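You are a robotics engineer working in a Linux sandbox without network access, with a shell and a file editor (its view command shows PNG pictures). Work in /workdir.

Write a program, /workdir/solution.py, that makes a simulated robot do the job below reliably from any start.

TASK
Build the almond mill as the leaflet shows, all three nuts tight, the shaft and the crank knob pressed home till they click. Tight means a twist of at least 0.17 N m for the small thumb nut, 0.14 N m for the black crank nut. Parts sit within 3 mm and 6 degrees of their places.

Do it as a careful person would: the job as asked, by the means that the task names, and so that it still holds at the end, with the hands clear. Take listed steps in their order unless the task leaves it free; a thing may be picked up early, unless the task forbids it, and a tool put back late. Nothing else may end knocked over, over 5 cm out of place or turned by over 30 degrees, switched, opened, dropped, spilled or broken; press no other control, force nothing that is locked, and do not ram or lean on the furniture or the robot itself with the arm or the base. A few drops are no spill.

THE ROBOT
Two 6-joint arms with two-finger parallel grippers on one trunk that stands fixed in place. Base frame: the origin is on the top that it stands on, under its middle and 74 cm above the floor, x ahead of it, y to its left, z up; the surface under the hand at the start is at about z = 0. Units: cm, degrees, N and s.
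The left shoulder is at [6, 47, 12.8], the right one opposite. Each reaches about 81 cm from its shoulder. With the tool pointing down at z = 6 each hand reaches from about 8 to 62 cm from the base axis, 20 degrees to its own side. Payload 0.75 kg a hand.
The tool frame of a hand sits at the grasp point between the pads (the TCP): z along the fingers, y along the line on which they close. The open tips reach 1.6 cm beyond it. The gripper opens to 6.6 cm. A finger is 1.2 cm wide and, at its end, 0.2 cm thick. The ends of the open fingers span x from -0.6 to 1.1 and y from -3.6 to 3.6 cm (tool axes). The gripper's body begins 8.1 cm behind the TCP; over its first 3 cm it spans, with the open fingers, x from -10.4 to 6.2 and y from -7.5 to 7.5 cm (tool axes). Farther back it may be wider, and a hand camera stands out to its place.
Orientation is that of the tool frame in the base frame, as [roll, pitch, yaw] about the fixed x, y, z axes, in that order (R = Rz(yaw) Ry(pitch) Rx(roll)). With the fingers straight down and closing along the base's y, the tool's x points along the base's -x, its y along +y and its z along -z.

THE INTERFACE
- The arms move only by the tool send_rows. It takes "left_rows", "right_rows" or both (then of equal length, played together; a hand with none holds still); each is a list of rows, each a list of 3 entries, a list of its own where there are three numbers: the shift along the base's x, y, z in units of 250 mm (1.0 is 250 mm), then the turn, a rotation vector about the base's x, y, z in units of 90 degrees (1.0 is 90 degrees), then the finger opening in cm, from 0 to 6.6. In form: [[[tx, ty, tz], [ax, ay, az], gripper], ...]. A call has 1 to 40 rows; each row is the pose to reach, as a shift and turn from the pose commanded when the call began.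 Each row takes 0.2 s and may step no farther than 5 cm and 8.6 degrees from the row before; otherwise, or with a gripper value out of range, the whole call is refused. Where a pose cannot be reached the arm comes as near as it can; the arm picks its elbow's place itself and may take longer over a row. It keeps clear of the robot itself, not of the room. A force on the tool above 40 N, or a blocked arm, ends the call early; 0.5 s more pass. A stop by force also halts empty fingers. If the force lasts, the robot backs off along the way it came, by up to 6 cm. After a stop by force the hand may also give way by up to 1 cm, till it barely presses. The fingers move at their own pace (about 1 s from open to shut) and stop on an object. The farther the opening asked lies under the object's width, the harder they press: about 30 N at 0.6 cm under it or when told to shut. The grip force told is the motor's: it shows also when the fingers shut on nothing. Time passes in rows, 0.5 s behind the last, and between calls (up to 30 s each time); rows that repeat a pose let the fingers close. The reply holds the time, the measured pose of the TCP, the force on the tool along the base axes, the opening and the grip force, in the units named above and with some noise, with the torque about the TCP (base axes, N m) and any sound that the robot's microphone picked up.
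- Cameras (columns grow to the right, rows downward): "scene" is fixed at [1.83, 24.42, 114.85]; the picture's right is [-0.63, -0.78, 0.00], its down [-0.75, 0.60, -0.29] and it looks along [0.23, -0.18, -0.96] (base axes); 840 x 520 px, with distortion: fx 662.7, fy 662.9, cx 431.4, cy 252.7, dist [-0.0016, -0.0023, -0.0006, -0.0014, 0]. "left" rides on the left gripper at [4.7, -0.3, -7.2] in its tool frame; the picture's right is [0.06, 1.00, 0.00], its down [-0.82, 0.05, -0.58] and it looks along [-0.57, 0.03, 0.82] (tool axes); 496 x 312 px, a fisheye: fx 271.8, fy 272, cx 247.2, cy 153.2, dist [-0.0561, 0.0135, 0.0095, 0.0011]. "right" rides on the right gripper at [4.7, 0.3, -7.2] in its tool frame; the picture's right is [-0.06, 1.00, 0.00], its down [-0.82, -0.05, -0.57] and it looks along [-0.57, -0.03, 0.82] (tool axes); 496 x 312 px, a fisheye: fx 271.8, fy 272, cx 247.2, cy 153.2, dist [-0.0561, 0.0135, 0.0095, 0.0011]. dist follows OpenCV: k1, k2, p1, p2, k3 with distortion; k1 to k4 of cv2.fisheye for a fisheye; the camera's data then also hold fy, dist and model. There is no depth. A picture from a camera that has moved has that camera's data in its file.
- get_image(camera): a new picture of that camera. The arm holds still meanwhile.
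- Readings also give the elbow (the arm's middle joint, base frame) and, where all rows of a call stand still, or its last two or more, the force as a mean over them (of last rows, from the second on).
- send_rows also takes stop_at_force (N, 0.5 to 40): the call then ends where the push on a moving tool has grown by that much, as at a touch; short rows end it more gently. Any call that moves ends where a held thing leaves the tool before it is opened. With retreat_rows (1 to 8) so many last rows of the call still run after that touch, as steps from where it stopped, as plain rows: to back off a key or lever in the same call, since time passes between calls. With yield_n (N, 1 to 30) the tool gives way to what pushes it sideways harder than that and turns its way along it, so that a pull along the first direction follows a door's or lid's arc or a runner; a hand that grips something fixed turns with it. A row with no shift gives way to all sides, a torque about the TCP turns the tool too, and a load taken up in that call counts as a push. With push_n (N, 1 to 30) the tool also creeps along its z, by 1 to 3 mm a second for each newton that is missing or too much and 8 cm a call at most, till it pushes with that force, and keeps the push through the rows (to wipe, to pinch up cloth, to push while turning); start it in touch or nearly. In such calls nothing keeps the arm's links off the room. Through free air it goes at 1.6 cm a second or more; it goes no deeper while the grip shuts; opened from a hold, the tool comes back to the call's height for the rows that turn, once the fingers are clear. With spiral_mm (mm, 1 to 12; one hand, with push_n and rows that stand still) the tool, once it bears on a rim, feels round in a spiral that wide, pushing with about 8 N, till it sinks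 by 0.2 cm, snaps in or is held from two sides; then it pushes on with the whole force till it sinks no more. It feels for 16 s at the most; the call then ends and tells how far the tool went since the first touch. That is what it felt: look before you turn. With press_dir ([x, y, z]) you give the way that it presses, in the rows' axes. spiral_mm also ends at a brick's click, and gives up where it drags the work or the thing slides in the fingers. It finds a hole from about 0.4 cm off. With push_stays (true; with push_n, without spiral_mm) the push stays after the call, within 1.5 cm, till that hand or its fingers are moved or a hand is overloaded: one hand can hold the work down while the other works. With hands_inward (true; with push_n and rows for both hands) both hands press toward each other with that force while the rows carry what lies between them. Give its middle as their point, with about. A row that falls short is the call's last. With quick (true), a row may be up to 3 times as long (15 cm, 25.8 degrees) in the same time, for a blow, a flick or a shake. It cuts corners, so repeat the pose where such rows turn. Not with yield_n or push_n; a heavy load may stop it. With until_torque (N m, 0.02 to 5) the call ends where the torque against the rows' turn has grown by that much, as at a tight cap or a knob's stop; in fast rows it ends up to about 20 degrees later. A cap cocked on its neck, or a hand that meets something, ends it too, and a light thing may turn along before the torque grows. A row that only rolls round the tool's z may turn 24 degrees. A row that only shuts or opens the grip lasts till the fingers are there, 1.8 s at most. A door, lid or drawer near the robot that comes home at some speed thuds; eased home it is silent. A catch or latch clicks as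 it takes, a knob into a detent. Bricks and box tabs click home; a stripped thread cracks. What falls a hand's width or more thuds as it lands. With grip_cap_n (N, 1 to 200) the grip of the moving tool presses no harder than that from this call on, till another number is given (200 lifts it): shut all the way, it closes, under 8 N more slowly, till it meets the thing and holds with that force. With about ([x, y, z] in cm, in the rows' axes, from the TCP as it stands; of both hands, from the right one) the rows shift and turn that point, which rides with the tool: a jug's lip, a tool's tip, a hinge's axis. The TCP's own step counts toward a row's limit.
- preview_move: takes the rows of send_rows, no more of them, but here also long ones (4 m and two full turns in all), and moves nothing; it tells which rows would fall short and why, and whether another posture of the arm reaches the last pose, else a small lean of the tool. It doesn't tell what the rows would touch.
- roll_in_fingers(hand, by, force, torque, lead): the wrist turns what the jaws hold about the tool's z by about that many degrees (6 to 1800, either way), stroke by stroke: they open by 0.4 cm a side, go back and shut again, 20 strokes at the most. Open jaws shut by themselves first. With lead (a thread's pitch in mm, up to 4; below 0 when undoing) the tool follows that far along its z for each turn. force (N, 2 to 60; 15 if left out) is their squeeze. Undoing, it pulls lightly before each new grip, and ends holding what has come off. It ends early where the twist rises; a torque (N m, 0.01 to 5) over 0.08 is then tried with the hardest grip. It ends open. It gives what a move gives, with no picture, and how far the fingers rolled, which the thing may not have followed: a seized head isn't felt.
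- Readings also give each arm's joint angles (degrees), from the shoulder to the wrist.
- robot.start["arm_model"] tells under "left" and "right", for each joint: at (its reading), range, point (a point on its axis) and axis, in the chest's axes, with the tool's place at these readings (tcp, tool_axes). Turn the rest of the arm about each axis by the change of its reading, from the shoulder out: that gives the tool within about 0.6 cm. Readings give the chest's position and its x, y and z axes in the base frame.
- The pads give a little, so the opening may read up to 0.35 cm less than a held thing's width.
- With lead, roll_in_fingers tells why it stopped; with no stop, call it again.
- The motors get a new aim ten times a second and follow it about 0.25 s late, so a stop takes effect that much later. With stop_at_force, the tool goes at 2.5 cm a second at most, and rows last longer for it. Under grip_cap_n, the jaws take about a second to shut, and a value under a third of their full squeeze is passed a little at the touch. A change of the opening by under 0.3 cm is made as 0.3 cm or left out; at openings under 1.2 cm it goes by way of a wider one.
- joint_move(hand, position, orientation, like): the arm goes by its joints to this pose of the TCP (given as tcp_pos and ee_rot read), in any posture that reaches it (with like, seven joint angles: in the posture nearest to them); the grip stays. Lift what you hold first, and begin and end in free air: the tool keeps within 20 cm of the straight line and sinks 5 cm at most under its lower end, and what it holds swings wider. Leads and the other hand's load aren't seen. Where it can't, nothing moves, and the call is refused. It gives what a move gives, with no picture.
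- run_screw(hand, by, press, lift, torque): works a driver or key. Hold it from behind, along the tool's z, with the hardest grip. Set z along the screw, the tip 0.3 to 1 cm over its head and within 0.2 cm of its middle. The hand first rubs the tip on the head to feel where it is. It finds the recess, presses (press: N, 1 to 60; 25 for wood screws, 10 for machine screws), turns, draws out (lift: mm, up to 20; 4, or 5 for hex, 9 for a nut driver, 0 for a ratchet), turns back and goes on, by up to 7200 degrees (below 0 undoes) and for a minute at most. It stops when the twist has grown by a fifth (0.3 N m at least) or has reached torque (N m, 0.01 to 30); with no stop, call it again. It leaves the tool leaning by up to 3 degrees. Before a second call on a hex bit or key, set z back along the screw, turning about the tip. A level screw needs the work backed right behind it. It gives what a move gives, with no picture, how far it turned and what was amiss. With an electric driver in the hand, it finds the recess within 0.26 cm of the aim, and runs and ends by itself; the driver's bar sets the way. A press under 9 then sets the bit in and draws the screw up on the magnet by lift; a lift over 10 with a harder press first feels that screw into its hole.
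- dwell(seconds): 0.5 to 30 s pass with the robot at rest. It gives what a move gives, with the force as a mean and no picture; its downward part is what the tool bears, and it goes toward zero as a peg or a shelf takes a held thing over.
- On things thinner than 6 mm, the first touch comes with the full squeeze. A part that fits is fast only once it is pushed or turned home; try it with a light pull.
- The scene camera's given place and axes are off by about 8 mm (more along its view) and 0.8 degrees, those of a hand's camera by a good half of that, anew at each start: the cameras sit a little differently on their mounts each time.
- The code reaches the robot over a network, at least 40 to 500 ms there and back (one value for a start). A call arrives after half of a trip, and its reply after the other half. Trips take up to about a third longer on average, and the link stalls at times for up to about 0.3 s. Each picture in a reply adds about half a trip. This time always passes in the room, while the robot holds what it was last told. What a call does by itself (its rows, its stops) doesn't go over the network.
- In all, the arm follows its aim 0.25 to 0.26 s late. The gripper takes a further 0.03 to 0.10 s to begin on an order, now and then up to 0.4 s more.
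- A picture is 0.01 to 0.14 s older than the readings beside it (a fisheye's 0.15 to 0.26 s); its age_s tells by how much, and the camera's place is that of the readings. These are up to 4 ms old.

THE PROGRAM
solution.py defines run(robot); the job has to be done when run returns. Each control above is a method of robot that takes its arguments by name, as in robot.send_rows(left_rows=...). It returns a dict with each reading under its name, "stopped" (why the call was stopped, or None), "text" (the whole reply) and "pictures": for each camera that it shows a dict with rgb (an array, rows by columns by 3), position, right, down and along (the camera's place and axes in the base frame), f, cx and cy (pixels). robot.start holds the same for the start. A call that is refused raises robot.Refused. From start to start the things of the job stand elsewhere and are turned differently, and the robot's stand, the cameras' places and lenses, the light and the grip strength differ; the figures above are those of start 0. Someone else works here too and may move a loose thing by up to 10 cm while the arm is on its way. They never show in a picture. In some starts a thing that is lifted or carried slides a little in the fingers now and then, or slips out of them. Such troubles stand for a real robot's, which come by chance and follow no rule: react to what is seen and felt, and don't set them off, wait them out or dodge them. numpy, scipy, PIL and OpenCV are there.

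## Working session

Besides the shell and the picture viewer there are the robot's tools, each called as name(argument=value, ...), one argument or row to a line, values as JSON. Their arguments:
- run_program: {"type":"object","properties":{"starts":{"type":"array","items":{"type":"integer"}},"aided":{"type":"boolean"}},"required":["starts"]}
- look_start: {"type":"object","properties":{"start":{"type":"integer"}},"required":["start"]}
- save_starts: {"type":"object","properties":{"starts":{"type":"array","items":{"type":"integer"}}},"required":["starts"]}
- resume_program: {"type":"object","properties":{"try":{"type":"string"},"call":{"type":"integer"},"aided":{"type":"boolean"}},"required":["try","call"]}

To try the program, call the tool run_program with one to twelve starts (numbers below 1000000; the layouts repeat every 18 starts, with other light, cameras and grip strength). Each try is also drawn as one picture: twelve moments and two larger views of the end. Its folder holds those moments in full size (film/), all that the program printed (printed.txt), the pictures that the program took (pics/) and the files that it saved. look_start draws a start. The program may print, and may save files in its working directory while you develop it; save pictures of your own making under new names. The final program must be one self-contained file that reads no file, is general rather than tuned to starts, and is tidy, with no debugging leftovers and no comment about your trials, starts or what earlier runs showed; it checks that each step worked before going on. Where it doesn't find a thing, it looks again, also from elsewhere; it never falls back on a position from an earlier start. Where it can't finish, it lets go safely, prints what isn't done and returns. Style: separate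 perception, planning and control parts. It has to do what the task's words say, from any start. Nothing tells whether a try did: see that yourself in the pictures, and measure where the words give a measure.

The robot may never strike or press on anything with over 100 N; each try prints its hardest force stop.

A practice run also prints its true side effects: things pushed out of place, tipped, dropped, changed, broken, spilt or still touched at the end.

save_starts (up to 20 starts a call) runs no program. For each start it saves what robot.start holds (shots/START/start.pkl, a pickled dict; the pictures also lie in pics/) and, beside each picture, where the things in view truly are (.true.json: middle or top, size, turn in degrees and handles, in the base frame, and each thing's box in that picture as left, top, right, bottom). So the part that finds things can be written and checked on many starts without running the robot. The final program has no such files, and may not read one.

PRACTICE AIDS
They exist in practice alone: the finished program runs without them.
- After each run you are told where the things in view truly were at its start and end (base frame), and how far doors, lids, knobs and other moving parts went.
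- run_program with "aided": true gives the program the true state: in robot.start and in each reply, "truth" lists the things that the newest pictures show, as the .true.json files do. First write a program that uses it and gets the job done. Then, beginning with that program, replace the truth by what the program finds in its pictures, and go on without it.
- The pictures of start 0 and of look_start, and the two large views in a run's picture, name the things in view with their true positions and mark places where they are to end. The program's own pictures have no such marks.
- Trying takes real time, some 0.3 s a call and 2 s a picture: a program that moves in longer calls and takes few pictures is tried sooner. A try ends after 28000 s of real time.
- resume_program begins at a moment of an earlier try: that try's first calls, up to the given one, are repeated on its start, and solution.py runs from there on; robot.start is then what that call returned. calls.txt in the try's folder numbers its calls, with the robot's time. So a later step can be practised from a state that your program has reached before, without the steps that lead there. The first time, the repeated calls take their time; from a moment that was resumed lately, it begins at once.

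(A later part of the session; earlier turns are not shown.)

```bash
cd /workdir/dev; head -c 29000 src/50_job.py
```

```text
# ======================================================================================
# THE JOB
# ======================================================================================

# Tool poses whose pictures cover the table and, between them, turn every joint.
SURVEY = {
    "left": [(33, 20, 30, 70, 20, 0), (16, 23, 29, 50, 40, 20), (16, 14, 21, 10, 10, -10),
             (23, 7, 26, 0, 40, -10), (38, 4, 23, -50, -10, 10), (42, 37, 25, 30, 20, -20),
             (26, 40, 28, 10, 20, -20), (32, 41, 26, -110, 30, -10), (39, 36, 29, -180, 40, -30),
             (34, 11, 30, 170, 30, 0)],
    "right": [(37, -11, 30, 170, 20, -10), (38, -22, 25, -180, 40, 20), (22, -23, 25, 90, 30, -10),
              (23, 3, 20, 40, -20, 0), (19, -26, 22, 0, 40, 10), (36, -23, 29, -30, 20, 20),
              (44, -19, 27, -50, 10, 20), (19, -12, 22, -90, 20, -30)]}
LARGE = [BASE, DECK, DRAWER, FULL_RACK, HOPPER]
SMALL = [FULL_HOLDER, PEG, THUMB_NUT, THUMB_NUT, CONE, RING, WORM, BRIDGE, BUSH, CRANK, SPACER,
         CRANK_NUT, KNOB]
LOOKALIKES = [{THUMB_NUT, BUSH}, {CONE, CRANK_NUT}]
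SURE = 0.5
# Where to try a part that does not go in at once, in cm: a spiral like a sunflower's.
SPOTS = np.array([np.sqrt(count) * turn_z(137.5 * count)[:3, 0] for count in range(9)])


class Scout:
    """Finds the things on the table, and finds them again when they are not where they were."""

    def __init__(self, hands, things):
        self.hands, self.things = hands, things
        self.screens = []

    def survey(self):
        arms = self.hands.arms
        self.things[:] = [Thing(MAST, shift())]
        self.things += [Thing(STAND, shift(*arm.kinematics.shoulder[:2])) for arm in arms.values()]
        views = {hand: [self.hands.travel(hand, station(*pose)).look() for pose in SURVEY[hand]]
                 for hand in HANDS}
        calibrator = Calibrator({hand: arm.calibration for hand, arm in arms.items()}, views)
        self.screens = find_leaflet(calibrator.feature_points())
        self.things += self.screens
        table = TableMap(calibrator.views, self.screens)
        found = recognise(table, LARGE, self.things)
        found += recognise(table, SMALL, self.things + found)
        calibrator.level(found)
        self.things += [Thing(kind, thing.pose @ place) for thing in found
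                        for kind, place in CONTENTS.get(thing.kind, [(thing.kind, shift())])]
        self.hands.planner.clutter = Clutter(calibrator.views, self.things)
        for hand, arm in arms.items(): log('cal', hand, arm.calibration.joints, arm.calibration.mount)  #D
        for thing in self.things: log('thing', thing.kind.name, show(thing.kind, thing.pose))  #D
        log('MISSING', [k.name for k in LARGE + SMALL if not any(t.kind is k for t in found)], len(found))  #D

    def look_at(self, points, distance):
        """A view of each point, all by the same hand but from different sides."""
        hands, views = HANDS, []
        for point in points:
            def sameness(tool):
                way = unit(apply(tool, self.hands.arms[FITTER].kinematics.camera) - point)
                return sum(2 * max(0, 0.8 - norm(way - unit(view.eye - point))) for view in views)

            hand, tool = self.hands.planner.vantage(hands, point, distance, sameness)
            if hand is not None:
                hands = [hand]
                views.append(self.hands.travel(hand, tool).look())
        return views

    def examine(self, guess):
        """Looks from near by at a part's middle and ends; gives a score and the thing as it lies."""
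        shape = guess.kind.shape
        sizes = shape.high - shape.low
        points = [apply(guess.pose, shape.middle + (share * sizes[0], 0, 0)) for share in (0, -0.35, 0.35)]
        self.things.append(guess)
        try:
            views = self.look_at(points, 3.5 + np.median(sizes))
        finally:
            self.things.remove(guess)
        return identify(views, guess, self.things) if views else (0, guess)

    def guesses(self, kind, x, y):
        """What may be a part of the kind, as seen from high above a place; the likeliest first."""
        views = self.look_at([(x, y, 0)] * 2, 22)
        if not views:
            return []
        table = TableMap(views, self.screens, ((x - 20, x + 20), (y - 20, y + 20)))
        known = [thing for thing in self.things if (kind, thing.kind) != (PANEL, RACK)]
        found = [(score - 0.3 * self.hands.planner.clutter(thing.pose[None, :3, 3])[0], thing)
                 for attitude in attitudes(kind) for score, thing in sightings(table, attitude, 3, known)]
        log('GUESSES', kind.name, x, y, *['%.2f %s' % (s, t.middle[:2]) for s, t in sorted(found, key=first, reverse=True)[:4]], truth(kind, shift(x, y)))  #D
        return [thing for score, thing in sorted(found, key=first, reverse=True)[:4] if score > SURE]

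    def seek(self, kind, last=None, places=()):
        """Looks for a part where it last was, then round some places, then over the whole table."""
        sweep = [(x, y) for y in (42, 22, 0, -22) for x in (12, 32, 52)]
        if last:
            self.things.remove(last)
            sweep.sort(key=lambda place: norm(last.middle[:2] - place))
        rounds = (self.guesses(kind, *place) for place in [*places, *sweep])
        best, tried = (0, last), []
        try:
            for count, guesses in enumerate(itertools.chain([[last] if last else []], rounds)):
                enough = SURE - 0.05 - 0.04 * min(count, 2)
                for guess in guesses:
                    if best[0] < enough and all(norm(guess.middle - point) > 1 for point in tried):
                        tried.append(guess.middle)
                        best = max(best, self.examine(guess), key=first)
                if best[0] >= enough:
                    last = best[1]
                    return last
            raise GiveUp(f"the {kind.name} cannot be found")
        finally:
            self.things += [last] if last else []


class Handler:
    """Picks things up, watches them in the fingers, and puts them down."""

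    def __init__(self, hands, things):
        self.hands, self.planner, self.things = hands, hands.planner, things
        self.hold, self.origin, self.lost = None, None, {}

    def others(self, thing):
        return bodies_near(self.things, thing.pose, thing)

    def lose(self, thing, place, reason="is not where it should be"):
        """Notes that a loose thing has to be looked for round a place."""
        self.hold = None
        if not thing.fitted:
            self.lost[thing] = place[:2, 3]
        raise Setback(f"the {thing.kind.name} {reason}")

    def measure(self, views, thing, within, lift):
        """Finds a thing near its last place; the shaft is told best by the holder it stands in."""
        shape, inside = thing.kind.shape, np.eye(4)
        others = self.others(thing)
        if thing.kind is SHAFT and thing.pose[2, 3] < 1:
            shape, inside = FULL_HOLDER.shape, dict(CONTENTS[FULL_HOLDER])[SHAFT]
            others = [body for body in others if body[0] is not HOLDER.shape]
        fit = locate(views, shape, thing.pose @ inverse(inside), within,
                     5 * within * bool(thing.kind.period), others, lift=lift)
        log('SEEN', thing.kind.name, len(views), 'sup %.2f' % fit.support, fit.count, (fit.pose @ inside - thing.pose)[:3, 3], show(thing.kind, fit.pose @ inside), truth(thing.kind, fit.pose)); mark(views[-1], thing.kind, fit.pose @ inside)  #D
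        if fit.support < (SURE - 0.1 if flat_distance(fit.pose, thing.pose) > 0.3 else SURE / 2):
            self.lose(thing, thing.pose)
        thing.pose = fit.pose @ inside
        return fit

    def check_kind(self, views, thing, support):
        """Puts right two parts that were taken for each other from afar."""
        for rival in [other for other in self.things if not other.fitted
                      and {other.kind, thing.kind} in LOOKALIKES][:1]:
            fit = locate(views, rival.kind.shape, thing.pose, 0.3, 0, self.others(thing), lift=0.005)
            log('RIVAL', rival.kind.name, '%.2f' % fit.support)  #D
            if fit.support > support + 0.08:
                thing.kind, rival.kind = rival.kind, thing.kind
                raise Setback(f"the {thing.kind.name} was taken for the {rival.kind.name}")

    def reach(self, choice, pose, height=0.0):
        """Brings the open fingers round a thing, as the choice says."""
        tool = pose @ choice.stance
        arm = self.hands.travel(choice.hand, self.planner.overview(choice.hand, tool, [0]))
        arm.ordered_opening = choice.grip.opening
        rises = [rise for rise in (arm.tool[2, 3] - tool[2, 3] - 1, height + 2) if rise >= height + 2]
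        arm.follow([self.planner.within_reach(arm.hand, raised(tool, rise)) for rise in rises], pace=2)
        plunge = Plunge(arm, inverse(choice.stance), pose)
        plunge.approach(height, wary=True)
        return plunge

    def pick(self, thing, choice, rise=3.5):
        self.planner.failures.append(choice.tool)
        thing.pose = choice.tool @ inverse(choice.stance)
        arm = self.hands.travel(choice.hand, self.planner.overview(choice.hand, choice.tool))
        views = [arm.look()]
        self.measure(views, thing, 1.2, lift=0.003)
        plunge = self.reach(choice, thing.pose, 0.45)
        views.append(arm.look())
        self.check_kind(views, thing, self.measure(views, thing, 0.3, lift=0.3).support)
        plunge.goal = thing.pose
        plunge.grasp(choice.grip.width)
        arm.stay(1, touching=True)
        view = arm.look()
        fit = self.in_fingers(view, thing, choice.grip)
        log('GRIPPED', thing.kind.name, 'w', arm.opening, 'sup %.2f' % fit.support, fit.count, 'tilt %.1f' % tilt_of(fit.pose), 'moved', view.tool[:3, :3].T @ (fit.pose - thing.pose)[:3, 3], 'd', (inverse(view.tool) @ fit.pose - inverse(choice.stance))[:3, 3]); mark(view, thing.kind, fit.pose)  #D
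        if fit.support < SURE / 3 or not -0.45 < arm.opening - choice.grip.width < 0.3:
            self.lose(thing, thing.pose)
        self.planner.failures.pop()
        thing.pose = fit.pose
        self.origin = copy(thing)
        self.hold = Hold(arm, thing, choice.grip, inverse(view.tool) @ fit.pose)
        Plunge(arm, self.hold.pose, thing.pose).go(rise)
        self.hold.regard_as(choice.into)

    def in_fingers(self, view, thing, grip):
        """Finds a thing that the shutting fingers may have pushed along the table."""
        pads, others = shift(*grip.point) @ turn_z(grip.yaw), self.others(thing)
        _, pushed = search([view], thing.kind.shape, [thing.pose], offsets_within(0.04, 0.4, 0.4), others)[0]
        near, far = (refine([view], thing.kind.shape, pose, (across, 1, 0.001, 0.05, 0.05, 3), others, pads, reach)
                     for pose, across, reach in ((thing.pose, 0.004, 6), (pushed, 0.05, 4)))
        return far if far.support > near.support + 0.15 else near

    def check_hold(self):
        """Looks at what the fingers hold, and allows for its having slid or swung."""
        hold = self.hold
        view, shape = hold.arm.look(), hold.thing.kind.shape
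        others = bodies_near(self.things, view.tool, hold.thing)
        down = -view.tool[2, :3]
        pads = shift(*PAD) @ turn_y(heading((down[2], down[0])))
        slides = np.outer(np.arange(-0.4, min(shape.height, 2.5), 0.04), down)
        swings = [pads @ turn_y(angle) @ inverse(pads) @ hold.pose for angle in range(-20, 21)]
        guesses = [hold.pose] + [search([view], shape, poses, offsets, others, carried=True)[0][1]
                                 for poses, offsets in (([hold.pose], slides), (swings, np.zeros((1, 3))))]
        fits = [refine([view], shape, guess, (0.002, 0.01, slide, 0.05, swing, 0.1), others,
                       inverse(guess) @ pads, carried=True)
                for guess, slide, swing in zip(guesses, (0.005, 0.1, 0.002), (0.03, 0.03, 2))]
        far = norm((fits[1].pose - hold.pose)[:3, 3]) > 0.3
        doubts = (0, 0.05 if far else 0.15, 0.07 if shape.radius > 3 else 0.15)
        fit = fits[np.argmax([fit.support - doubt for fit, doubt in zip(fits, doubts)])]
        log('HELD', hold.thing.kind.name, 'w', hold.arm.opening, 'sup', np.array([f.support for f in fits]), 'took', [f is fit for f in fits].index(True), 'same', (fits[0].pose - hold.pose)[:3, 3], 'slid %.2f' % (fits[1].pose - hold.pose)[2, 3], 'swung %.1f' % rotation_between(hold.pose, fits[2].pose)[1], show(hold.thing.kind, view.tool @ fit.pose), truth(hold.thing.kind, view.tool @ fit.pose)); mark(view, hold.thing.kind, view.tool @ fit.pose)  #D
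        if fit.support > SURE - 0.2:
            hold.pose = fit.pose

    def release(self, pose, rise=2.5):
        hold, self.hold = self.hold, None
        hold.thing.pose = pose
        hold.arm.play([hold.arm.angles], touching=True)
        hold.arm.set_opening(hold.grip.width + 0.9)
        if rise:
            Plunge(hold.arm, inverse(hold.arm.tool) @ pose, pose).go(rise)

    def set_down(self, spot):
        """Stands the held thing on the table, or in the rest that it was taken from."""
        hold = self.hold
        arm, thing = hold.arm, hold.thing
        _, tool = self.planner.best_turn(arm.hand, thing.kind, spot, inverse(hold.pose),
                                         hold.grip.width + 0.8, 2, [thing])
        spot, entry = tool @ hold.pose, thing.kind.rest
        self.hands.travel(arm.hand, raised(tool, entry + 2.5), hold)
        self.check_hold()
        plunge = Plunge(arm, hold.pose, spot, entry)
        plunge.approach(entry + 0.4)
        for aside in SPOTS[1:]:
            plunge.sink(-1, 1.5, 0.4)
            if plunge.height < 0.4 or not entry:
                break
            plunge.back_off(0.07 * aside)
        self.release(spot, 2 + thing.kind.shape.height / 2)

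    def let_go(self):
        """Puts back what is held unless it is in its seat, and takes the hands clear."""
        if self.hold and not self.hold.gone and not self.hold.thing.fitted:
            with suppress(Setback):
                self.hold.regard_as(self.origin.kind)
                self.set_down(self.origin.pose)
        with suppress(Setback):
            if self.hold:
                self.lose(self.hold.thing, self.hold.arm.tool)
        for arm in [self.hands.arms[hand] for hand in self.hands.away]:
            with suppress(Setback):
                arm.set_opening(arm.opening + 1.2)
            with suppress(Setback):
                arm.move(self.planner.within_reach(arm.hand, raised(arm.tool, 4)))
                arm.anchor()


class Mill:
    """The parts that are put together, and where they stand."""

    def __init__(self, scout):
        self.scout, self.hands, self.things = scout, scout.hands, scout.things
        self.parts = {}

    def seat(self, step):
        return self.parts[step.guide].pose @ step.seat

    def inspect(self, tool, hold=None):
        """Looks at the mill from above a tool pose, from two sides, and measures it anew."""
        overview = self.hands.planner.overview
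        views = [self.hands.travel(FITTER, pose, hold).look()
                 for pose in (overview(FITTER, tool, [0]), overview(FITTER, tool))]
        frame = self.parts.get(DECK, self.parts[BASE])
        others = bodies_near(self.things, frame.pose, frame)
        for within, turn in ((0.5, 2), (2, 10)):
            fit = locate(views, *frame.body, within, turn, others, lift=0.3, lean=0.1)
            log('TRACK', frame.kind.name, 'sup %.2f' % fit.support, fit.count, (fit.pose - frame.pose)[:3, 3], rotation_between(frame.pose, fit.pose), show(frame.kind, fit.pose), truth(frame.kind)); [mark(view, frame.kind, fit.pose) for view in views]  #D
            if fit.support > SURE:
                self.shift_by(fit.pose @ inverse(frame.pose))
                break
        if fit.support < SURE - 0.12 and fit.count > 150:
            if hold is None:
                self.find_again(frame)
            raise Setback("the mill is not where it stood")
        return views

    def find_again(self, frame):
        """Looks for all that is built as for one thing."""
        base, built = self.parts[BASE].pose, [thing for thing in self.things if thing.fitted]
        shape = Shape(*(Moved(solid, inverse(base) @ thing.pose)
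                        for thing in built for solid in thing.kind.shape.solids))
        whole = Thing(Kind("mill", frame.kind.look, shape, 360), base)
        loose = [thing for thing in self.things if not thing.fitted]
        self.things[:] = loose + [whole]
        try:
            found = self.scout.seek(whole.kind, whole, [base[:2, 3]])
        finally:
            self.things[:] = loose + built
        self.shift_by(found.pose @ inverse(base))

    def shift_by(self, motion):
        for thing in self.things:
            if thing.fitted:
                thing.pose = motion @ thing.pose

    def sight(self, step, views):
        """A step's seat, measured on its guide where that stands out from the frame."""
        guide = self.parts[step.guide]
        others = bodies_near(self.things, guide.pose, guide)
        if step.guide is CRANK:
            fit = locate(views, *guide.body, 0.1, 25, others, lift=0.05, lean=1)
        elif step.guide is SHAFT:
            fit = refine(views, *guide.body, (0.01, 0.01, 0.01, 0, 0, 0), others, reach=3)
        else:
            return self.seat(step)
        log('MOUTH', 'sup %.2f' % fit.support, fit.count, (fit.pose - guide.pose)[:3, 3], rotation_between(guide.pose, fit.pose)); [mark(view, guide.kind, fit.pose) for view in views]  #D
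        return (fit.pose if fit.support > SURE - 0.1 else guide.pose) @ step.seat

    def crank_turn(self, views):
        """By how many degrees the crank is turned from where the leaflet shows it."""
        goal, shape = self.seat(CRANK_STEP), CRANK_WITH_KNOB if KNOB in self.parts else CRANK.shape
        others = [thing.body for thing in self.things if thing.fitted and thing.kind not in (CRANK, KNOB)]
        turns = [goal @ turn_z(yaw) @ turn_y(CRANK_DROOP) for yaw in np.arange(-100, 40, 1.5)]
        _, pose = search(views, shape, turns, offsets_within(0.06, 0.06, 0.06), others, doubt=60)[0]
        fit = refine(views, shape, pose, (0.03, 0.03, 0.05, 1, 1, 3), others)
        log('CRANK', 'sup %.2f' % fit.support, fit.count, 'astray %.1f' % yaw_of(inverse(goal) @ fit.pose), 'goal %.1f' % yaw_of(goal), truth(CRANK), truth(BASE)); [mark(view, CRANK, fit.pose) for view in views]  #D
        if fit.support < SURE - 0.15:
            raise Setback("the crank is not seen on the shaft")
        return yaw_of(inverse(goal) @ fit.pose)


class Builder:
    """Takes the steps of the leaflet one by one, and checks each."""

    def __init__(self, robot):
        self.link, self.things, self.done = Link(robot), [], []
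        self.hands = Hands(self.link, self.things)
        self.planner = self.hands.planner
        self.scout = Scout(self.hands, self.things)
        self.handler = Handler(self.hands, self.things)
        self.mill = Mill(self.scout)
        self.mounted = {}

    def build(self):
        self.persist(self.scout.survey)
        self.persist(self.study_base)
        self.persist(self.draw_near)
        with suppress(GiveUp):
            self.persist(self.make_room)
        self.go_on()

    def go_on(self):
        for step in LEAFLET[len(self.done):]:
            checkpoint(self)  #D
            self.take(step)
            self.done.append(step)

    def persist(self, action, *arguments):
        """Tries an action anew after each setback, a few times."""
        for _ in range(8):
            try:
                self.find_lost()
                return action(*arguments)
            except Setback as setback:
                log('SETBACK', setback)  #D
                reason = str(setback)
                self.planner.nearest += isinstance(setback, FellShort)
                self.handler.let_go()
        raise GiveUp(reason)

    def find_lost(self):
        for thing, place in list(self.handler.lost.items()):
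            self.scout.seek(thing.kind.standing, thing, [place])
            del self.handler.lost[thing]

    def take(self, step):
        heard = len(self.link.replies)
        self.persist(self.place, step)
        thing, choice, turn = self.mounted[step]
        if step.drops_in:
            self.persist(self.confirm, thing, step, choice, turn)
        self.mill.parts[step.kind] = thing
        if step.thrust and not self.link.clicked_since(heard):
            self.persist(self.press_home, thing, step)
        if step.pinch and not self.link.clicked_since(heard):
            self.persist(self.pinch_home, thing, step)
        if step.torque:
            self.persist(self.tighten, thing, step)
        if CRANK_NUT in self.mill.parts:
            self.persist(self.turn_crank_back)

    def loose(self, kind):
        things = [thing for thing in self.things if thing.kind.standing is kind and not thing.fitted]
        return things or [self.scout.seek(kind)]

    def study_base(self):
        """Measures the base from near, where its grooves tell its back from its front."""
        base = self.mill.parts.get(BASE) or self.loose(BASE)[0]
        views = self.scout.look_at([apply(base.pose, (0, 0, 5))] * 2, 13)
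        fits = [locate(views, BASE.shape, base.pose @ turn_z(yaw), 1.5, 12, self.handler.others(base), 0.1)
                for yaw in (0, 180)]
        fit = max(fits, key=lambda fit: fit.support)
        log('BASE', [round(f.support, 3) for f in fits], show(BASE, fit.pose), truth(BASE)); [mark(view, BASE, fit.pose) for view in views]  #D
        self.mill.parts.clear()
        base.fitted = False
        if fit.support < SURE:
            self.handler.lose(base, base.pose)
        base.pose, base.fitted, self.mill.parts[BASE] = fit.pose, True, base

    def draw_near(self):
        """Slides the base a little toward the fitting arm, if a stud is at the end of its reach."""
        base = self.mill.parts[BASE]
        post, slide = self.planner.slide(base)
        if post is not None:
            choice = self.planner.transfer(FITTER, post, slide @ post.pose, 5)
            log('===== DRAW', slide[:3, 3], choice.cost)  #D
            arm = self.handler.reach(choice, choice.tool @ inverse(choice.stance)).arm
            arm.set_opening(0, grip_cap_n=200)
            arm.home_in(slide @ choice.tool, within=0.6, pace=0.4)
            arm.play([arm.angles] * 2, touching=True)
            base.pose = shift(*(arm.tool - choice.tool)[:2, 3]) @ base.pose
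            self.handler.let_go()
            self.study_base()

    def make_room(self):
        """Moves aside the parts that lie so near the base that the mill would come in the way."""
        for thing in self.planner.hemmed_in(self.mill.parts[BASE]):
            choice, spot = self.planner.staging(thing)
            log('===== ROOM', thing.kind.name, choice.hand, 'cost %.1f' % choice.cost, 'tilt', choice.tilt, 'spot', spot[:2, 3])  #D
            self.relay(thing, choice, spot)

    def place(self, step):
        """Brings a part to its seat, by way of places between if it has to be righted or passed on."""
        for _ in range(9):
            if step in self.mounted:
                return
            (choice, spot), thing = min(
                ((self.planner.delivery(thing, self.mill.seat(step), step.rise + 2.5), thing)
                 for thing in self.loose(step.kind)),
                key=lambda plan: plan[0][0].cost + 5 * (plan[1].kind is not step.kind))
            log('=====', step.kind.name, 'att %.0f>%.0f' % (tilt_of(thing.kind.lie), tilt_of((choice.into or thing.kind).lie)), choice.hand, 'cost %.1f' % choice.cost, 'tilt', choice.tilt, 'spot', spot is not None and spot[:2, 3])  #D
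            if choice.cost > HOPELESS:
                self.handler.lose(thing, thing.pose, "cannot be got at")
            if spot is None:
                self.mount(thing, choice, step)
            else:
                self.relay(thing, choice, spot)
        raise Setback(f"the {step.kind.name} could not be brought within reach")

    def relay(self, thing, choice, spot):
        """Takes a part to another place on the table; one that had fallen may roll or fall again."""
        fallen = thing.kind.righted
        self.handler.pick(thing, choice)
        self.handler.set_down(spot)
        if fallen:
            self.scout.seek(thing.kind.standing, thing, [spot[:2, 3]])

    def mount(self, thing, choice, step):
        _, tool = self.planner.best_turn(FITTER, step.kind, self.mill.seat(step), choice.placing,
                                         choice.grip.width + 0.8, step.rise + 2.5, [thing])
        turn = inverse(self.mill.seat(step)) @ tool @ inverse(choice.placing)
        lookout = raised(tool, max(0, step.rise - 1.5))
        goal = self.mill.sight(step, self.mill.inspect(lookout)) @ turn
        self.handler.pick(thing, choice)
        for spots in (0.06 * SPOTS, -0.08 * SPOTS[1:], 0.12 * SPOTS):
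            if self.insert(step, goal, spots):
                break
            goal = self.mill.sight(step, self.mill.inspect(lookout, self.handler.hold)) @ turn
        else:
            raise Setback(f"the {step.kind.name} does not go in")
        thing.pose, thing.fitted, self.mounted[step] = self.mill.seat(step), True, (thing, choice, turn)
        if step.thrust:
            press(self.handler.hold.arm)
        self.handler.release(thing.pose, 0 if step.torque else 2.5)

    def insert(self, step, goal, spots):
        """Feels the held part into its place; tells whether it got there."""
        hold, large = self.handler.hold, step.kind.shape.radius > 3
        self.hands.travel(FITTER, raised(goal @ inverse(hold.pose), step.rise + 2.5), hold)
        self.handler.check_hold()
        plunge = Plunge(hold.arm, hold.pose, goal, step.entry)
        plunge.aside = spots[0]
        entry = step.entry
        if entry - step.stop < 0.3:
            entry = plunge.feel_rim()
        else:
            plunge.approach(entry + 0.35)
        seated = step.stop + entry - step.entry
        for spot in spots[1:]:
            entered = plunge.tap(entry, 0.3 if large else 0.45) or plunge.height < seated
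            log('TAP', entered, 'h %.2f' % (plunge.height - step.entry), plunge.offset[:3], 'bear %.1f' % plunge.bearing)  #D
            if not entered:
                plunge.back_off(spot)
            elif large and self.hangs(plunge) or not plunge.settle(seated, step.leeway):
                mark(hold.arm.look(), step.kind, hold.arm.tool @ hold.pose); log('STUCK', plunge.offset, truth(step.kind, goal))  #D
                break
            else:
                log('BOTTOM', plunge.offset)  #D
                return True
        plunge.go(step.rise + 1.5)
        return False

    def hangs(self, plunge):
        """Tells whether a part has caught by a corner, and swings on though it is shaken."""
        swing = 0.0
        for size in (1, 1.5):
            self.handler.check_hold()
            swing, before = norm(rotation_between(plunge.held, self.handler.hold.pose)), swing
            if swing < before + 1:
                return False
            log('CAUGHT', swing)  #D
            plunge.jiggle(size, 0.15)
            plunge.sink(plunge.height - 0.3, 2.5, 0.3)
        self.handler.check_hold()
        return norm(rotation_between(plunge.held, self.handler.hold.pose)) > 4

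    def confirm(self, thing, step, choice, turn):
        """Looks whether a part sits as it should, and if not sets it right."""
        for tries_left in (2, 1, 0):
            views = self.mill.inspect(self.mill.seat(step) @ turn @ choice.stance)
            goal = self.mill.seat(step) @ turn
            fit = locate(views, thing.kind.shape, goal, 0.5, 4 * bool(thing.kind.period),
                         self.handler.others(thing), lift=0.3, lean=1)
            miss = inverse(goal) @ fit.pose
            log('PLACED', thing.kind.name, 'sup %.2f' % fit.support, fit.count, miss[:3, 3], rotation_between(goal, fit.pose), show(thing.kind, goal), truth(thing.kind, fit.pose)); [mark(view, thing.kind, fit.pose) for view in views]  #D
            astray = norm(miss[:2, 3]) > step.leeway or miss[2, 3] > 0.4 or abs(yaw_of(miss)) > 3
            if fit.support < SURE or not astray or not tries_left:
                break
            self.handler.pick(thing, replace(choice, tool=fit.pose @ choice.stance), rise=0.8)
            hold = self.handler.hold
            Plunge(hold.arm, hold.pose, goal).settle(0.4, step.leeway)
            self.handler.release(self.mill.seat(step))

    def press_home(self, thing, step):
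        """Bears on the top of a part that has not clicked, with the fingers setting it upright."""
        kind = replace(thing.kind, grips=(step.thrust,))
        choice = self.planner.transfer(FITTER, Thing(kind, thing.pose), thing.pose, 3)
        views = self.mill.inspect(choice.tool)
        goal 
```

```bash
cd /workdir/dev; tail -c +29001 src/50_job.py; cat src/24_table.py
```

```text
= self.mill.sight(step, views)
        leans = [goal @ turn_z(way) @ turn_x(lean) for way in range(0, 360, 10) for lean in (0, 3, 6)]
        _, pose = search(views, kind.shape, leans, np.zeros((1, 3)), self.handler.others(thing))[0]
        log('LEAN', _, rotation_between(goal, pose), truth(SHAFT)); [mark(view, SHAFT, pose) for view in views]  #D
        goal, choice = goal @ turn_z(yaw_of(inverse(goal) @ pose)), replace(choice, tilt=0)
        _, tool = self.planner.best_turn(FITTER, replace(kind, period=180), goal, choice.stance,
                                         choice.grip.opening, 3)
        plunge = self.handler.reach(choice, tool @ inverse(choice.stance), 0.8)
        plunge.arm.set_opening(0, grip_cap_n=10)
        plunge.sink(-0.3, 6)
        clicked = press(plunge.arm, 34)
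        log('PRESS', clicked, plunge.offset)  #D
        self.handler.let_go()
        if not clicked:
            raise Setback(f"the {thing.kind.name} does not click home")

    def pinch_home(self, thing, step):
        """Squeezes a part onto its guide from above and below, so that the mill takes no load."""
        choice = self.planner.pinch(thing, step.pinch, self.mill.parts[step.guide])
        if not np.isfinite(choice.cost):
            raise GiveUp(f"no hand gets round the {thing.kind.name}")
        log('===== PINCH', choice.hand, choice.cost, choice.grip, self.planner.kinematics[choice.hand].solve(choice.tool))  #D
        arm = self.hands.travel(choice.hand, choice.tool @ shift(z=-STANDOFF))
        views, pose, others = [], thing.pose, self.handler.others(thing)
        for back, within in ((STANDOFF / 2, 1.2), (0, 0.3)):
            views.append(arm.look())
            _, pose = search(views, thing.kind.shape, [pose], offsets_within(0.08, *[within] * 3), others)[0]
            fit = refine(views, thing.kind.shape, pose, (0.3, 0.3, 0.3, 1, 1, 0), others)
            log('SIDE', 'sup %.2f' % fit.support, fit.count, (fit.pose - thing.pose)[:3, 3], rotation_between(thing.pose, fit.pose)); mark(views[-1], thing.kind, fit.pose)  #D
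            if fit.support < SURE - 0.1:
                raise Setback(f"the {thing.kind.name} is not seen on the {step.guide.name}")
            pose = make_pose(fit.pose[:3, 3], pose[:3, :3])
            arm.home_in(pose @ choice.stance @ shift(z=-back), within=0.25)
        clicked = squeeze(arm)
        arm.move(arm.tool @ shift(z=-STANDOFF), pace=0.8, touching=True)
        if not clicked:
            raise Setback(f"the {thing.kind.name} does not click home")

    def turn_crank_back(self):
        """Turns the crank to where the leaflet shows it, as its nut drags it round."""
        crank = self.mill.parts[CRANK]
        for _ in range(3):
            goal = self.mill.seat(CRANK_STEP)
            choice = self.planner.transfer(FITTER, Thing(FITTED_CRANK, goal), goal, 5)
            astray = self.mill.crank_turn(self.mill.inspect(choice.tool))
            if abs(astray) < 1.2:
                return
            goal = self.mill.seat(CRANK_STEP)
            crank.pose = goal @ turn_z(astray)
            arm = self.handler.reach(choice, crank.pose).arm
            arm.set_opening(0, grip_cap_n=20)
            arm.follow([goal @ turn_z(yaw) @ choice.stance for yaw in np.linspace(astray, 0, 12)],
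                       pace=0.3, swing=3, rest=4, touching=True)
            arm.set_opening(choice.grip.opening)
            crank.pose = goal
            Plunge(arm, inverse(arm.tool) @ goal, goal).go(5)

    def tighten(self, thing, step):
        grip, arm = thing.kind.grips[0], self.hands.arms[FITTER]
        if norm(apply(arm.tool, PAD) - apply(thing.pose, grip.point)) > 1.5:
            self.mill.inspect(thing.pose @ turn_z(yaw_of(inverse(thing.pose) @ arm.tool @ DOWN)) @ grip.tool(0))
            _, tool = self.planner.best_turn(FITTER, thing.kind, thing.pose, grip.tool(0), grip.opening, 1)
            self.handler.reach(Choice(0, FITTER, grip, 0, tool), tool @ inverse(grip.tool(0)), 0.3)
        tool = raised(thing.pose @ grip.tool(0), 0.2)
        if tilt_of(arm.tool @ DOWN) > 3:
            arm.move(thing.pose @ turn_z(yaw_of(inverse(thing.pose) @ arm.tool @ DOWN)) @ raised(grip.tool(0), 0.4))
        twists = self.planner.twist_range(FITTER, tool, grip.opening)
        tight = Spanner(arm, tool, grip.width, twists).screw(step.torque)
        log('SCREW', tight, twists)  #D
        if not tight:
            raise Setback(f"the {thing.kind.name} does not get tight")
        Plunge(arm, inverse(arm.tool) @ thing.pose, thing.pose).go(2.5)


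def run(robot):
    builder = Builder(robot)
    try:
        resume(builder) or builder.build()
        log('END')  #D
    except GiveUp as reason:
        log('GIVEUP', reason)  #D
        left = ", ".join(step.kind.name for step in LEAFLET[len(builder.done):])
        print(f"Stopped: {reason}. Not done: {left}.")
    for hand in HANDS:
        with suppress(Setback):
            builder.hands.rest(hand)

CELL = 0.25
STOREY = 0.5
TABLE = ((-4.0, 70.0), (-42.0, 62.0))


def bell(offsets):
    return np.exp(-0.5 * (offsets ** 2).sum(-1))


class TableMap:
    """What views agree on about a stretch of the table, as if seen from straight above."""

    def __init__(self, views, screens=(), bounds=TABLE):
        axes = [np.arange(*span, CELL) for span in bounds]
        self.points = np.stack(np.meshgrid(*axes, [0.0], indexing="ij"), -1)[:, :, 0]
        self.views, self._edges = views, {}
        self.masks = {view: (view.clear & ~view.covered_by(screens)).astype(np.uint8)
                      for view in views}

    def _from_above(self, view, level):
        """A view's tones on a level, and the cells that it shows there."""
        points = self.points + UP * level
        pixels = view.project(points).astype(np.float32)
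        seen = cv2.remap(self.masks[view], pixels, None, cv2.INTER_NEAREST)
        seen = cv2.erode(seen, np.ones((3, 3), np.uint8)) * (unit(view.eye - points)[..., 2] > 0.5)
        return cv2.remap(view.tones, pixels, None, cv2.INTER_LINEAR), seen > 0

    @cached_property
    def looks(self):
        """Each cell's middling tones, against those of the bare table."""
        layers = []
        for view in self.views:
            tones, seen = self._from_above(view, 0.8)
            layers.append(np.where(seen[..., None], tones - view.table_tones, np.nan))
        ranked = np.sort(layers, axis=0)
        count = np.isfinite(ranked).sum(0)
        middles = np.array([np.maximum(count - 1, 0), count]) // 2
        return np.nan_to_num(np.take_along_axis(ranked, middles, 0).mean(0))

    def edges(self, storey):
        """The edges on a level, as complex numbers with twice the angle of their normal."""
        if storey not in self._edges:
            total, weight = 0, 0.5
            for view in self.views:
                tones, seen = self._from_above(view, storey * STOREY)
                dx, dy = (cv2.Scharr(tones, cv2.CV_32F, *order) / 32 for order in ((0, 1), (1, 0)))
                doubled = ((dx + 1j * dy) ** 2).sum(2)
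                total = total + seen * doubled / (np.abs(doubled) + 0.06 ** 2)
                weight = weight + seen
            self._edges[storey] = (total / weight).astype(np.complex64)
        return self._edges[storey]

    def covered(self, things, margin):
        """Mask of the cells on or near the things."""
        mask = np.zeros(self.points.shape[:2], np.uint8)
        for thing in things:
            cells = (apply(thing.pose, thing.kind.shape.hull) - self.points[0, 0])[:, 1::-1] / CELL
            cv2.fillConvexPoly(mask, cv2.convexHull(np.rint(cells).astype(np.int32)), 1)
        return cv2.distanceTransform(1 - mask, cv2.DIST_L2, 3) * CELL <= margin

    def likeness(self, kind, known):
        """How much the ground round each cell is coloured like a kind, known things left out."""
        look = np.array(kind.look)
        leeway = np.array([0.5, 0.08, 0.1]) + np.abs(look) * (0, 0.4, 0.4)
        like = bell((self.looks - look) / leeway) * ~self.covered(known, 0.3)
        size = 1 + 2 * int(0.4 * (kind.shape.high - kind.shape.low)[:2].min() / CELL)
        return cv2.blur(like, (size, size)) * ~self.covered(known, 0.5)

    def matches(self, shape, cells, yaws):
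        """How well a shape's upper edges fit with its middle on each cell, for each turn."""
        points, directions = shape.edges(1e3 * UP, 0.3 + shape.radius / 10)
        level = (np.abs(directions[:, 2]) < 0.8) & ~shape.hides(points + 0.01 * UP, 1e3 * UP)
        points = points[level] - shape.middle * (1, 1, 0)
        normals = unit(directions[level, :2]) @ (1j, 1)
        weights = (np.abs(normals ** 2 - normals[:, None] ** 2) < 0.7).sum(1) ** -0.5
        storeys, order = np.unique(np.rint(points[:, 2] / STOREY), return_inverse=True)
        margin = int(shape.radius / CELL) + 2
        edges = np.array([np.pad(self.edges(storey), margin) for storey in storeys])
        strides = np.array(edges.strides) // edges.itemsize
        halves = points[:, 0] > 0, points[:, 0] <= 0
        starts = (cells + margin) @ strides[1:]
        for yaw in yaws:
            steps = np.c_[order, np.rint(apply(turn_z(yaw), points)[:, :2] / CELL).astype(int)]
            factors = normals ** 2 * np.exp(-2j * np.radians(yaw)) * weights
            yield np.minimum(*(sum(edges.take(starts + step) * complex(factor)
                                   for step, factor in zip(steps[half] @ strides, factors[half])).real
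                               / weights[half].sum() for half in halves))

    def candidates(self, kind, count, known):
        """The likeliest poses of a kind beside the known things, each with its likeness."""
        shape, likeness = kind.shape, self.likeness(kind, known)
        possible = likeness > (0.3 if shape.radius > 6 and shape.height > 2.3 else 0.01)
        spots, likeness = self.points[possible], likeness[possible]
        yaws = np.arange(0, kind.period or 1, 4.0)
        scores = np.array(list(self.matches(shape, np.argwhere(possible), yaws)))
        best, found = scores.max(0) * (1 + likeness), []
        while len(found) < count and best.max(initial=0) > 0.1:
            index = best.argmax()
            middle = upright(spots[index], yaws[scores[:, index].argmax()])
            found.append((likeness[index], middle @ shift(*-shape.middle[:2])))
            best[norm(spots - spots[index]) < max(2, (shape.high - shape.low)[:2].min() / 3)] = 0
        return found


def nearest_views(views, shape, pose, count=5):
    middle = apply(pose, shape.middle)
    shown = [view for view in views if view.shows(apply(pose, shape.hull), 0.2).mean() > 0.4]
    return sorted(shown, key=lambda view: norm(view.eye - middle))[:count]


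def bodies_near(things, pose, but=None):
    return [thing.body for thing in things
            if thing is not but and flat_distance(thing.pose, pose) < 8 + thing.kind.shape.radius]


def best_quarter(views, kind, pose, others):
    """The best fit near a pose, among the quarter turns that cover about the same ground."""
    shape = kind.shape
    length, width, _ = shape.high - shape.low
    poses = [pose @ shift(*shape.middle) @ turn_z(yaw) @ shift(*-shape.middle)
             for yaw in range(0, kind.period or 1, 90 if abs(length - width) < 0.5 else 180)]
    return max((locate(views, shape, pose, 0.6, 3 * bool(kind.period), others) for pose in poses),
               key=lambda fit: fit.support)


def sightings(table, kind, count, known):
    """Things of a kind that the map's views may show beside the known ones, with their scores."""
    for likeness, pose in table.candidates(kind, count, known):
        views = nearest_views(table.views, kind.shape, pose)
        if views:
            fit = best_quarter(views, kind, pose, bodies_near(known, pose))
            yield fit.support + 0.15 * likeness, Thing(kind, fit.pose)


def recognise(table, wanted, known, least=0.5):
    """One thing for each wanted kind that the map's views show beside the known things."""
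    sites, offers = [], []
    for kind in dict.fromkeys(wanted):
        count = wanted.count(kind) + (4 if kind.shape.height < 4 else 1)
        for score, thing in sightings(table, kind, count, known):
            site = next((number for number, other in enumerate(sites)
                         if flat_distance(other, thing.pose) < 1.8), len(sites))
            sites[site:site + 1] = [thing.pose]
            offers.append((score, site, thing))
    scores, poses = np.zeros((len(wanted), len(sites))), {}
    for score, site, thing in sorted(offers, key=first):
        scores[[kind is thing.kind for kind in wanted], site] = score
        poses[thing.kind, site] = thing.pose
    return [Thing(wanted[row], poses[wanted[row], site])
            for row, site in zip(*linear_sum_assignment(-np.maximum(scores, least))) if scores[row, site] > least]


def tumbled_fit(views, kind, point, others):
    """The best fit of a kind that rests near a point, turned any way; a panel may lie aslant.

    A fit counts for less as it sinks into the table or into other things.
    """
    shape, aslant = kind.shape, kind.standing is PANEL
    size = norm(shape.hull[:, :2] - shape.middle[:2]).max()
    coarse = [view.shrunk(2 if size < 2.2 else 4) for view in views]
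    step, within = 1.5 / coarse[0].scale(point), 4 if aslant else np.clip(size / 2, 1.5, 3)
    middle = point + UP * (shape.middle[2] + aslant)
    offsets = offsets_within(step, within, within, 1.4 * aslant)
    offsets = offsets[clearance(others, middle + offsets) > 0.1]
    poses = [upright(middle, yaw) @ turn_x(slant) @ shift(*-shape.middle)
             for yaw in np.arange(0, kind.period or 1, np.degrees(1.5 * step / size))
             for slant in (range(-36, 49, 12) if aslant else [0]) if len(offsets)]
    lift, lean = (1, 8) if aslant else (0.03, 0.3)
    fits = [refine(views, shape, pose, (1, 1, lift, lean, lean, 8 * bool(kind.period)), others,
                   shift(*shape.middle), reach=7)
            for _, pose in search(coarse, shape, poses, offsets, others, keep=8)]
    skin = shape.edges(1e3 * UP, 0.5)[0]
    for fit in fits:
        aligned, _ = search(views, shape, [fit.pose], np.zeros((1, 3)), others, doubt=40)[0]
        points = apply(fit.pose, skin)
        sunk = point[2] - points[:, 2].min()
        fit.support = ((fit.support + aligned) / 2 - 0.4 * np.mean(clearance(others, points) < -0.1)
                       - 0.25 * max(0, sunk - 0.4 if aslant else abs(sunk) - 0.08))
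    return max((fit for fit in fits if tilt_of(fit.pose) < 50), key=lambda fit: fit.support,
               default=Fit(shift(*point), 0.0, 0))


def identify(views, guess, known):
    """How a part lies near where it is guessed to be: a score, and the thing.

    A fallen part shows fainter edges than an upright one does, which is made up for.
    """
    others, options = bodies_near(known, guess.pose), []
    for kind in attitudes(guess.kind.standing):
        level = guess.pose[2, 3] * (kind is SHAFT)
        fit = tumbled_fit(views, kind, np.array([*guess.middle[:2], level]), others)
        options.append((fit.support + 0.06 * bool(kind.righted), Thing(kind, fit.pose)))
    best = max(options, key=first)[1]; log('IDENT', best.kind.name, len(views), *['%.0f:%.2f' % (tilt_of(t.kind.lie), s) for s, t in options], show(best.kind.standing, best.pose @ best.kind.lie), truth(best.kind, best.pose)); [mark(view, best.kind.standing, best.pose @ best.kind.lie) for view in views]  #D
    return max(options, key=first)


def find_leaflet(points):
    """The leaning board on which most of the features lie, as a list of one thing or none."""
    points = points[points[:, 2] > 2]
    if len(points) < 60:
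        return []
    a, b, c = np.random.default_rng(0).choice(points, (3, 200))
    normals = unit(np.cross(b - a, c - a))
    near = (np.abs(((points - a[:, None]) * normals[:, None]).sum(2)) < 0.4) & (norm(normals) > 0.5)[:, None]
    points = points[near[near.sum(1).argmax()]]
    normal = np.linalg.svd(points - points.mean(0), full_matrices=False)[2][2]
    across = unit(np.cross(UP, normal))
    pose = make_pose(points.mean(0), np.c_[across, np.cross(normal, across), normal])
    low, high = np.percentile(apply(inverse(pose), points), (0.3, 99.7), axis=0)
    board = block(low[0] - 2, high[0] + 2, -pose[2, 3] / pose[2, 1], high[1] + 2.5, -0.2, 0.2)
    return [Thing(Kind("leaflet", SILVER, Shape(board)), pose)]


class Clutter:
    """How high things may stand that are neither bare table nor known, cm by cm."""

    CORNER, STEP = np.array([-10.0, -60.0]), 1.5

    def __init__(self, views, things):
        axes = np.arange(self.CORNER[0], 75), np.arange(self.CORNER[1], 66), np.arange(1, 14) * self.STEP
        points = np.stack(np.meshgrid(*axes, indexing="ij"), -1)
        shown = free = 0
        for view in views:
            pixels = view.project(points).astype(np.float32).reshape(len(points), -1, 2)
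            masks = np.dstack([view.clear, self._accounted_for(view, things)]).astype(np.uint8)
            marks = cv2.remap(masks, pixels, None, cv2.INTER_NEAREST).reshape(*points.shape[:3], 2)
            steep = unit(view.eye - points)[..., 2] > 0.6
            shown, free = shown + marks[..., 0] * steep, free + marks[..., 1] * steep
        self.heights = np.cumprod((free <= 0.2 * shown) & (shown > 0), axis=2).sum(2) * self.STEP

    @staticmethod
    def _accounted_for(view, things):
        busy = cv2.GaussianBlur(view.edge_maps.max(0), (0, 0), 2)
        odd = ((bell((view.tones - view.table_tones) / (0.45, 0.08, 0.08)) < 0.5)
               | (busy > np.median(busy[view.clear]) + 0.22))
        known = cv2.dilate(view.covered_by(things).astype(np.uint8), np.ones((11, 11), np.uint8))
        odd = (odd & (known == 0) | ~view.clear).astype(np.uint8)
        disc = cv2.getStructuringElement(cv2.MORPH_ELLIPSE, (31, 31))
        return cv2.morphologyEx(odd, cv2.MORPH_CLOSE, disc) == 0

    def __call__(self, points):
        """From 0 for a point clear of the clutter to 1 for a point well inside it."""
        heights = map_coordinates(self.heights, (points[:, :2] - self.CORNER).T, order=1)
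        return np.clip((1.2 * heights - points[:, 2]) / 4, 0, 1)
```

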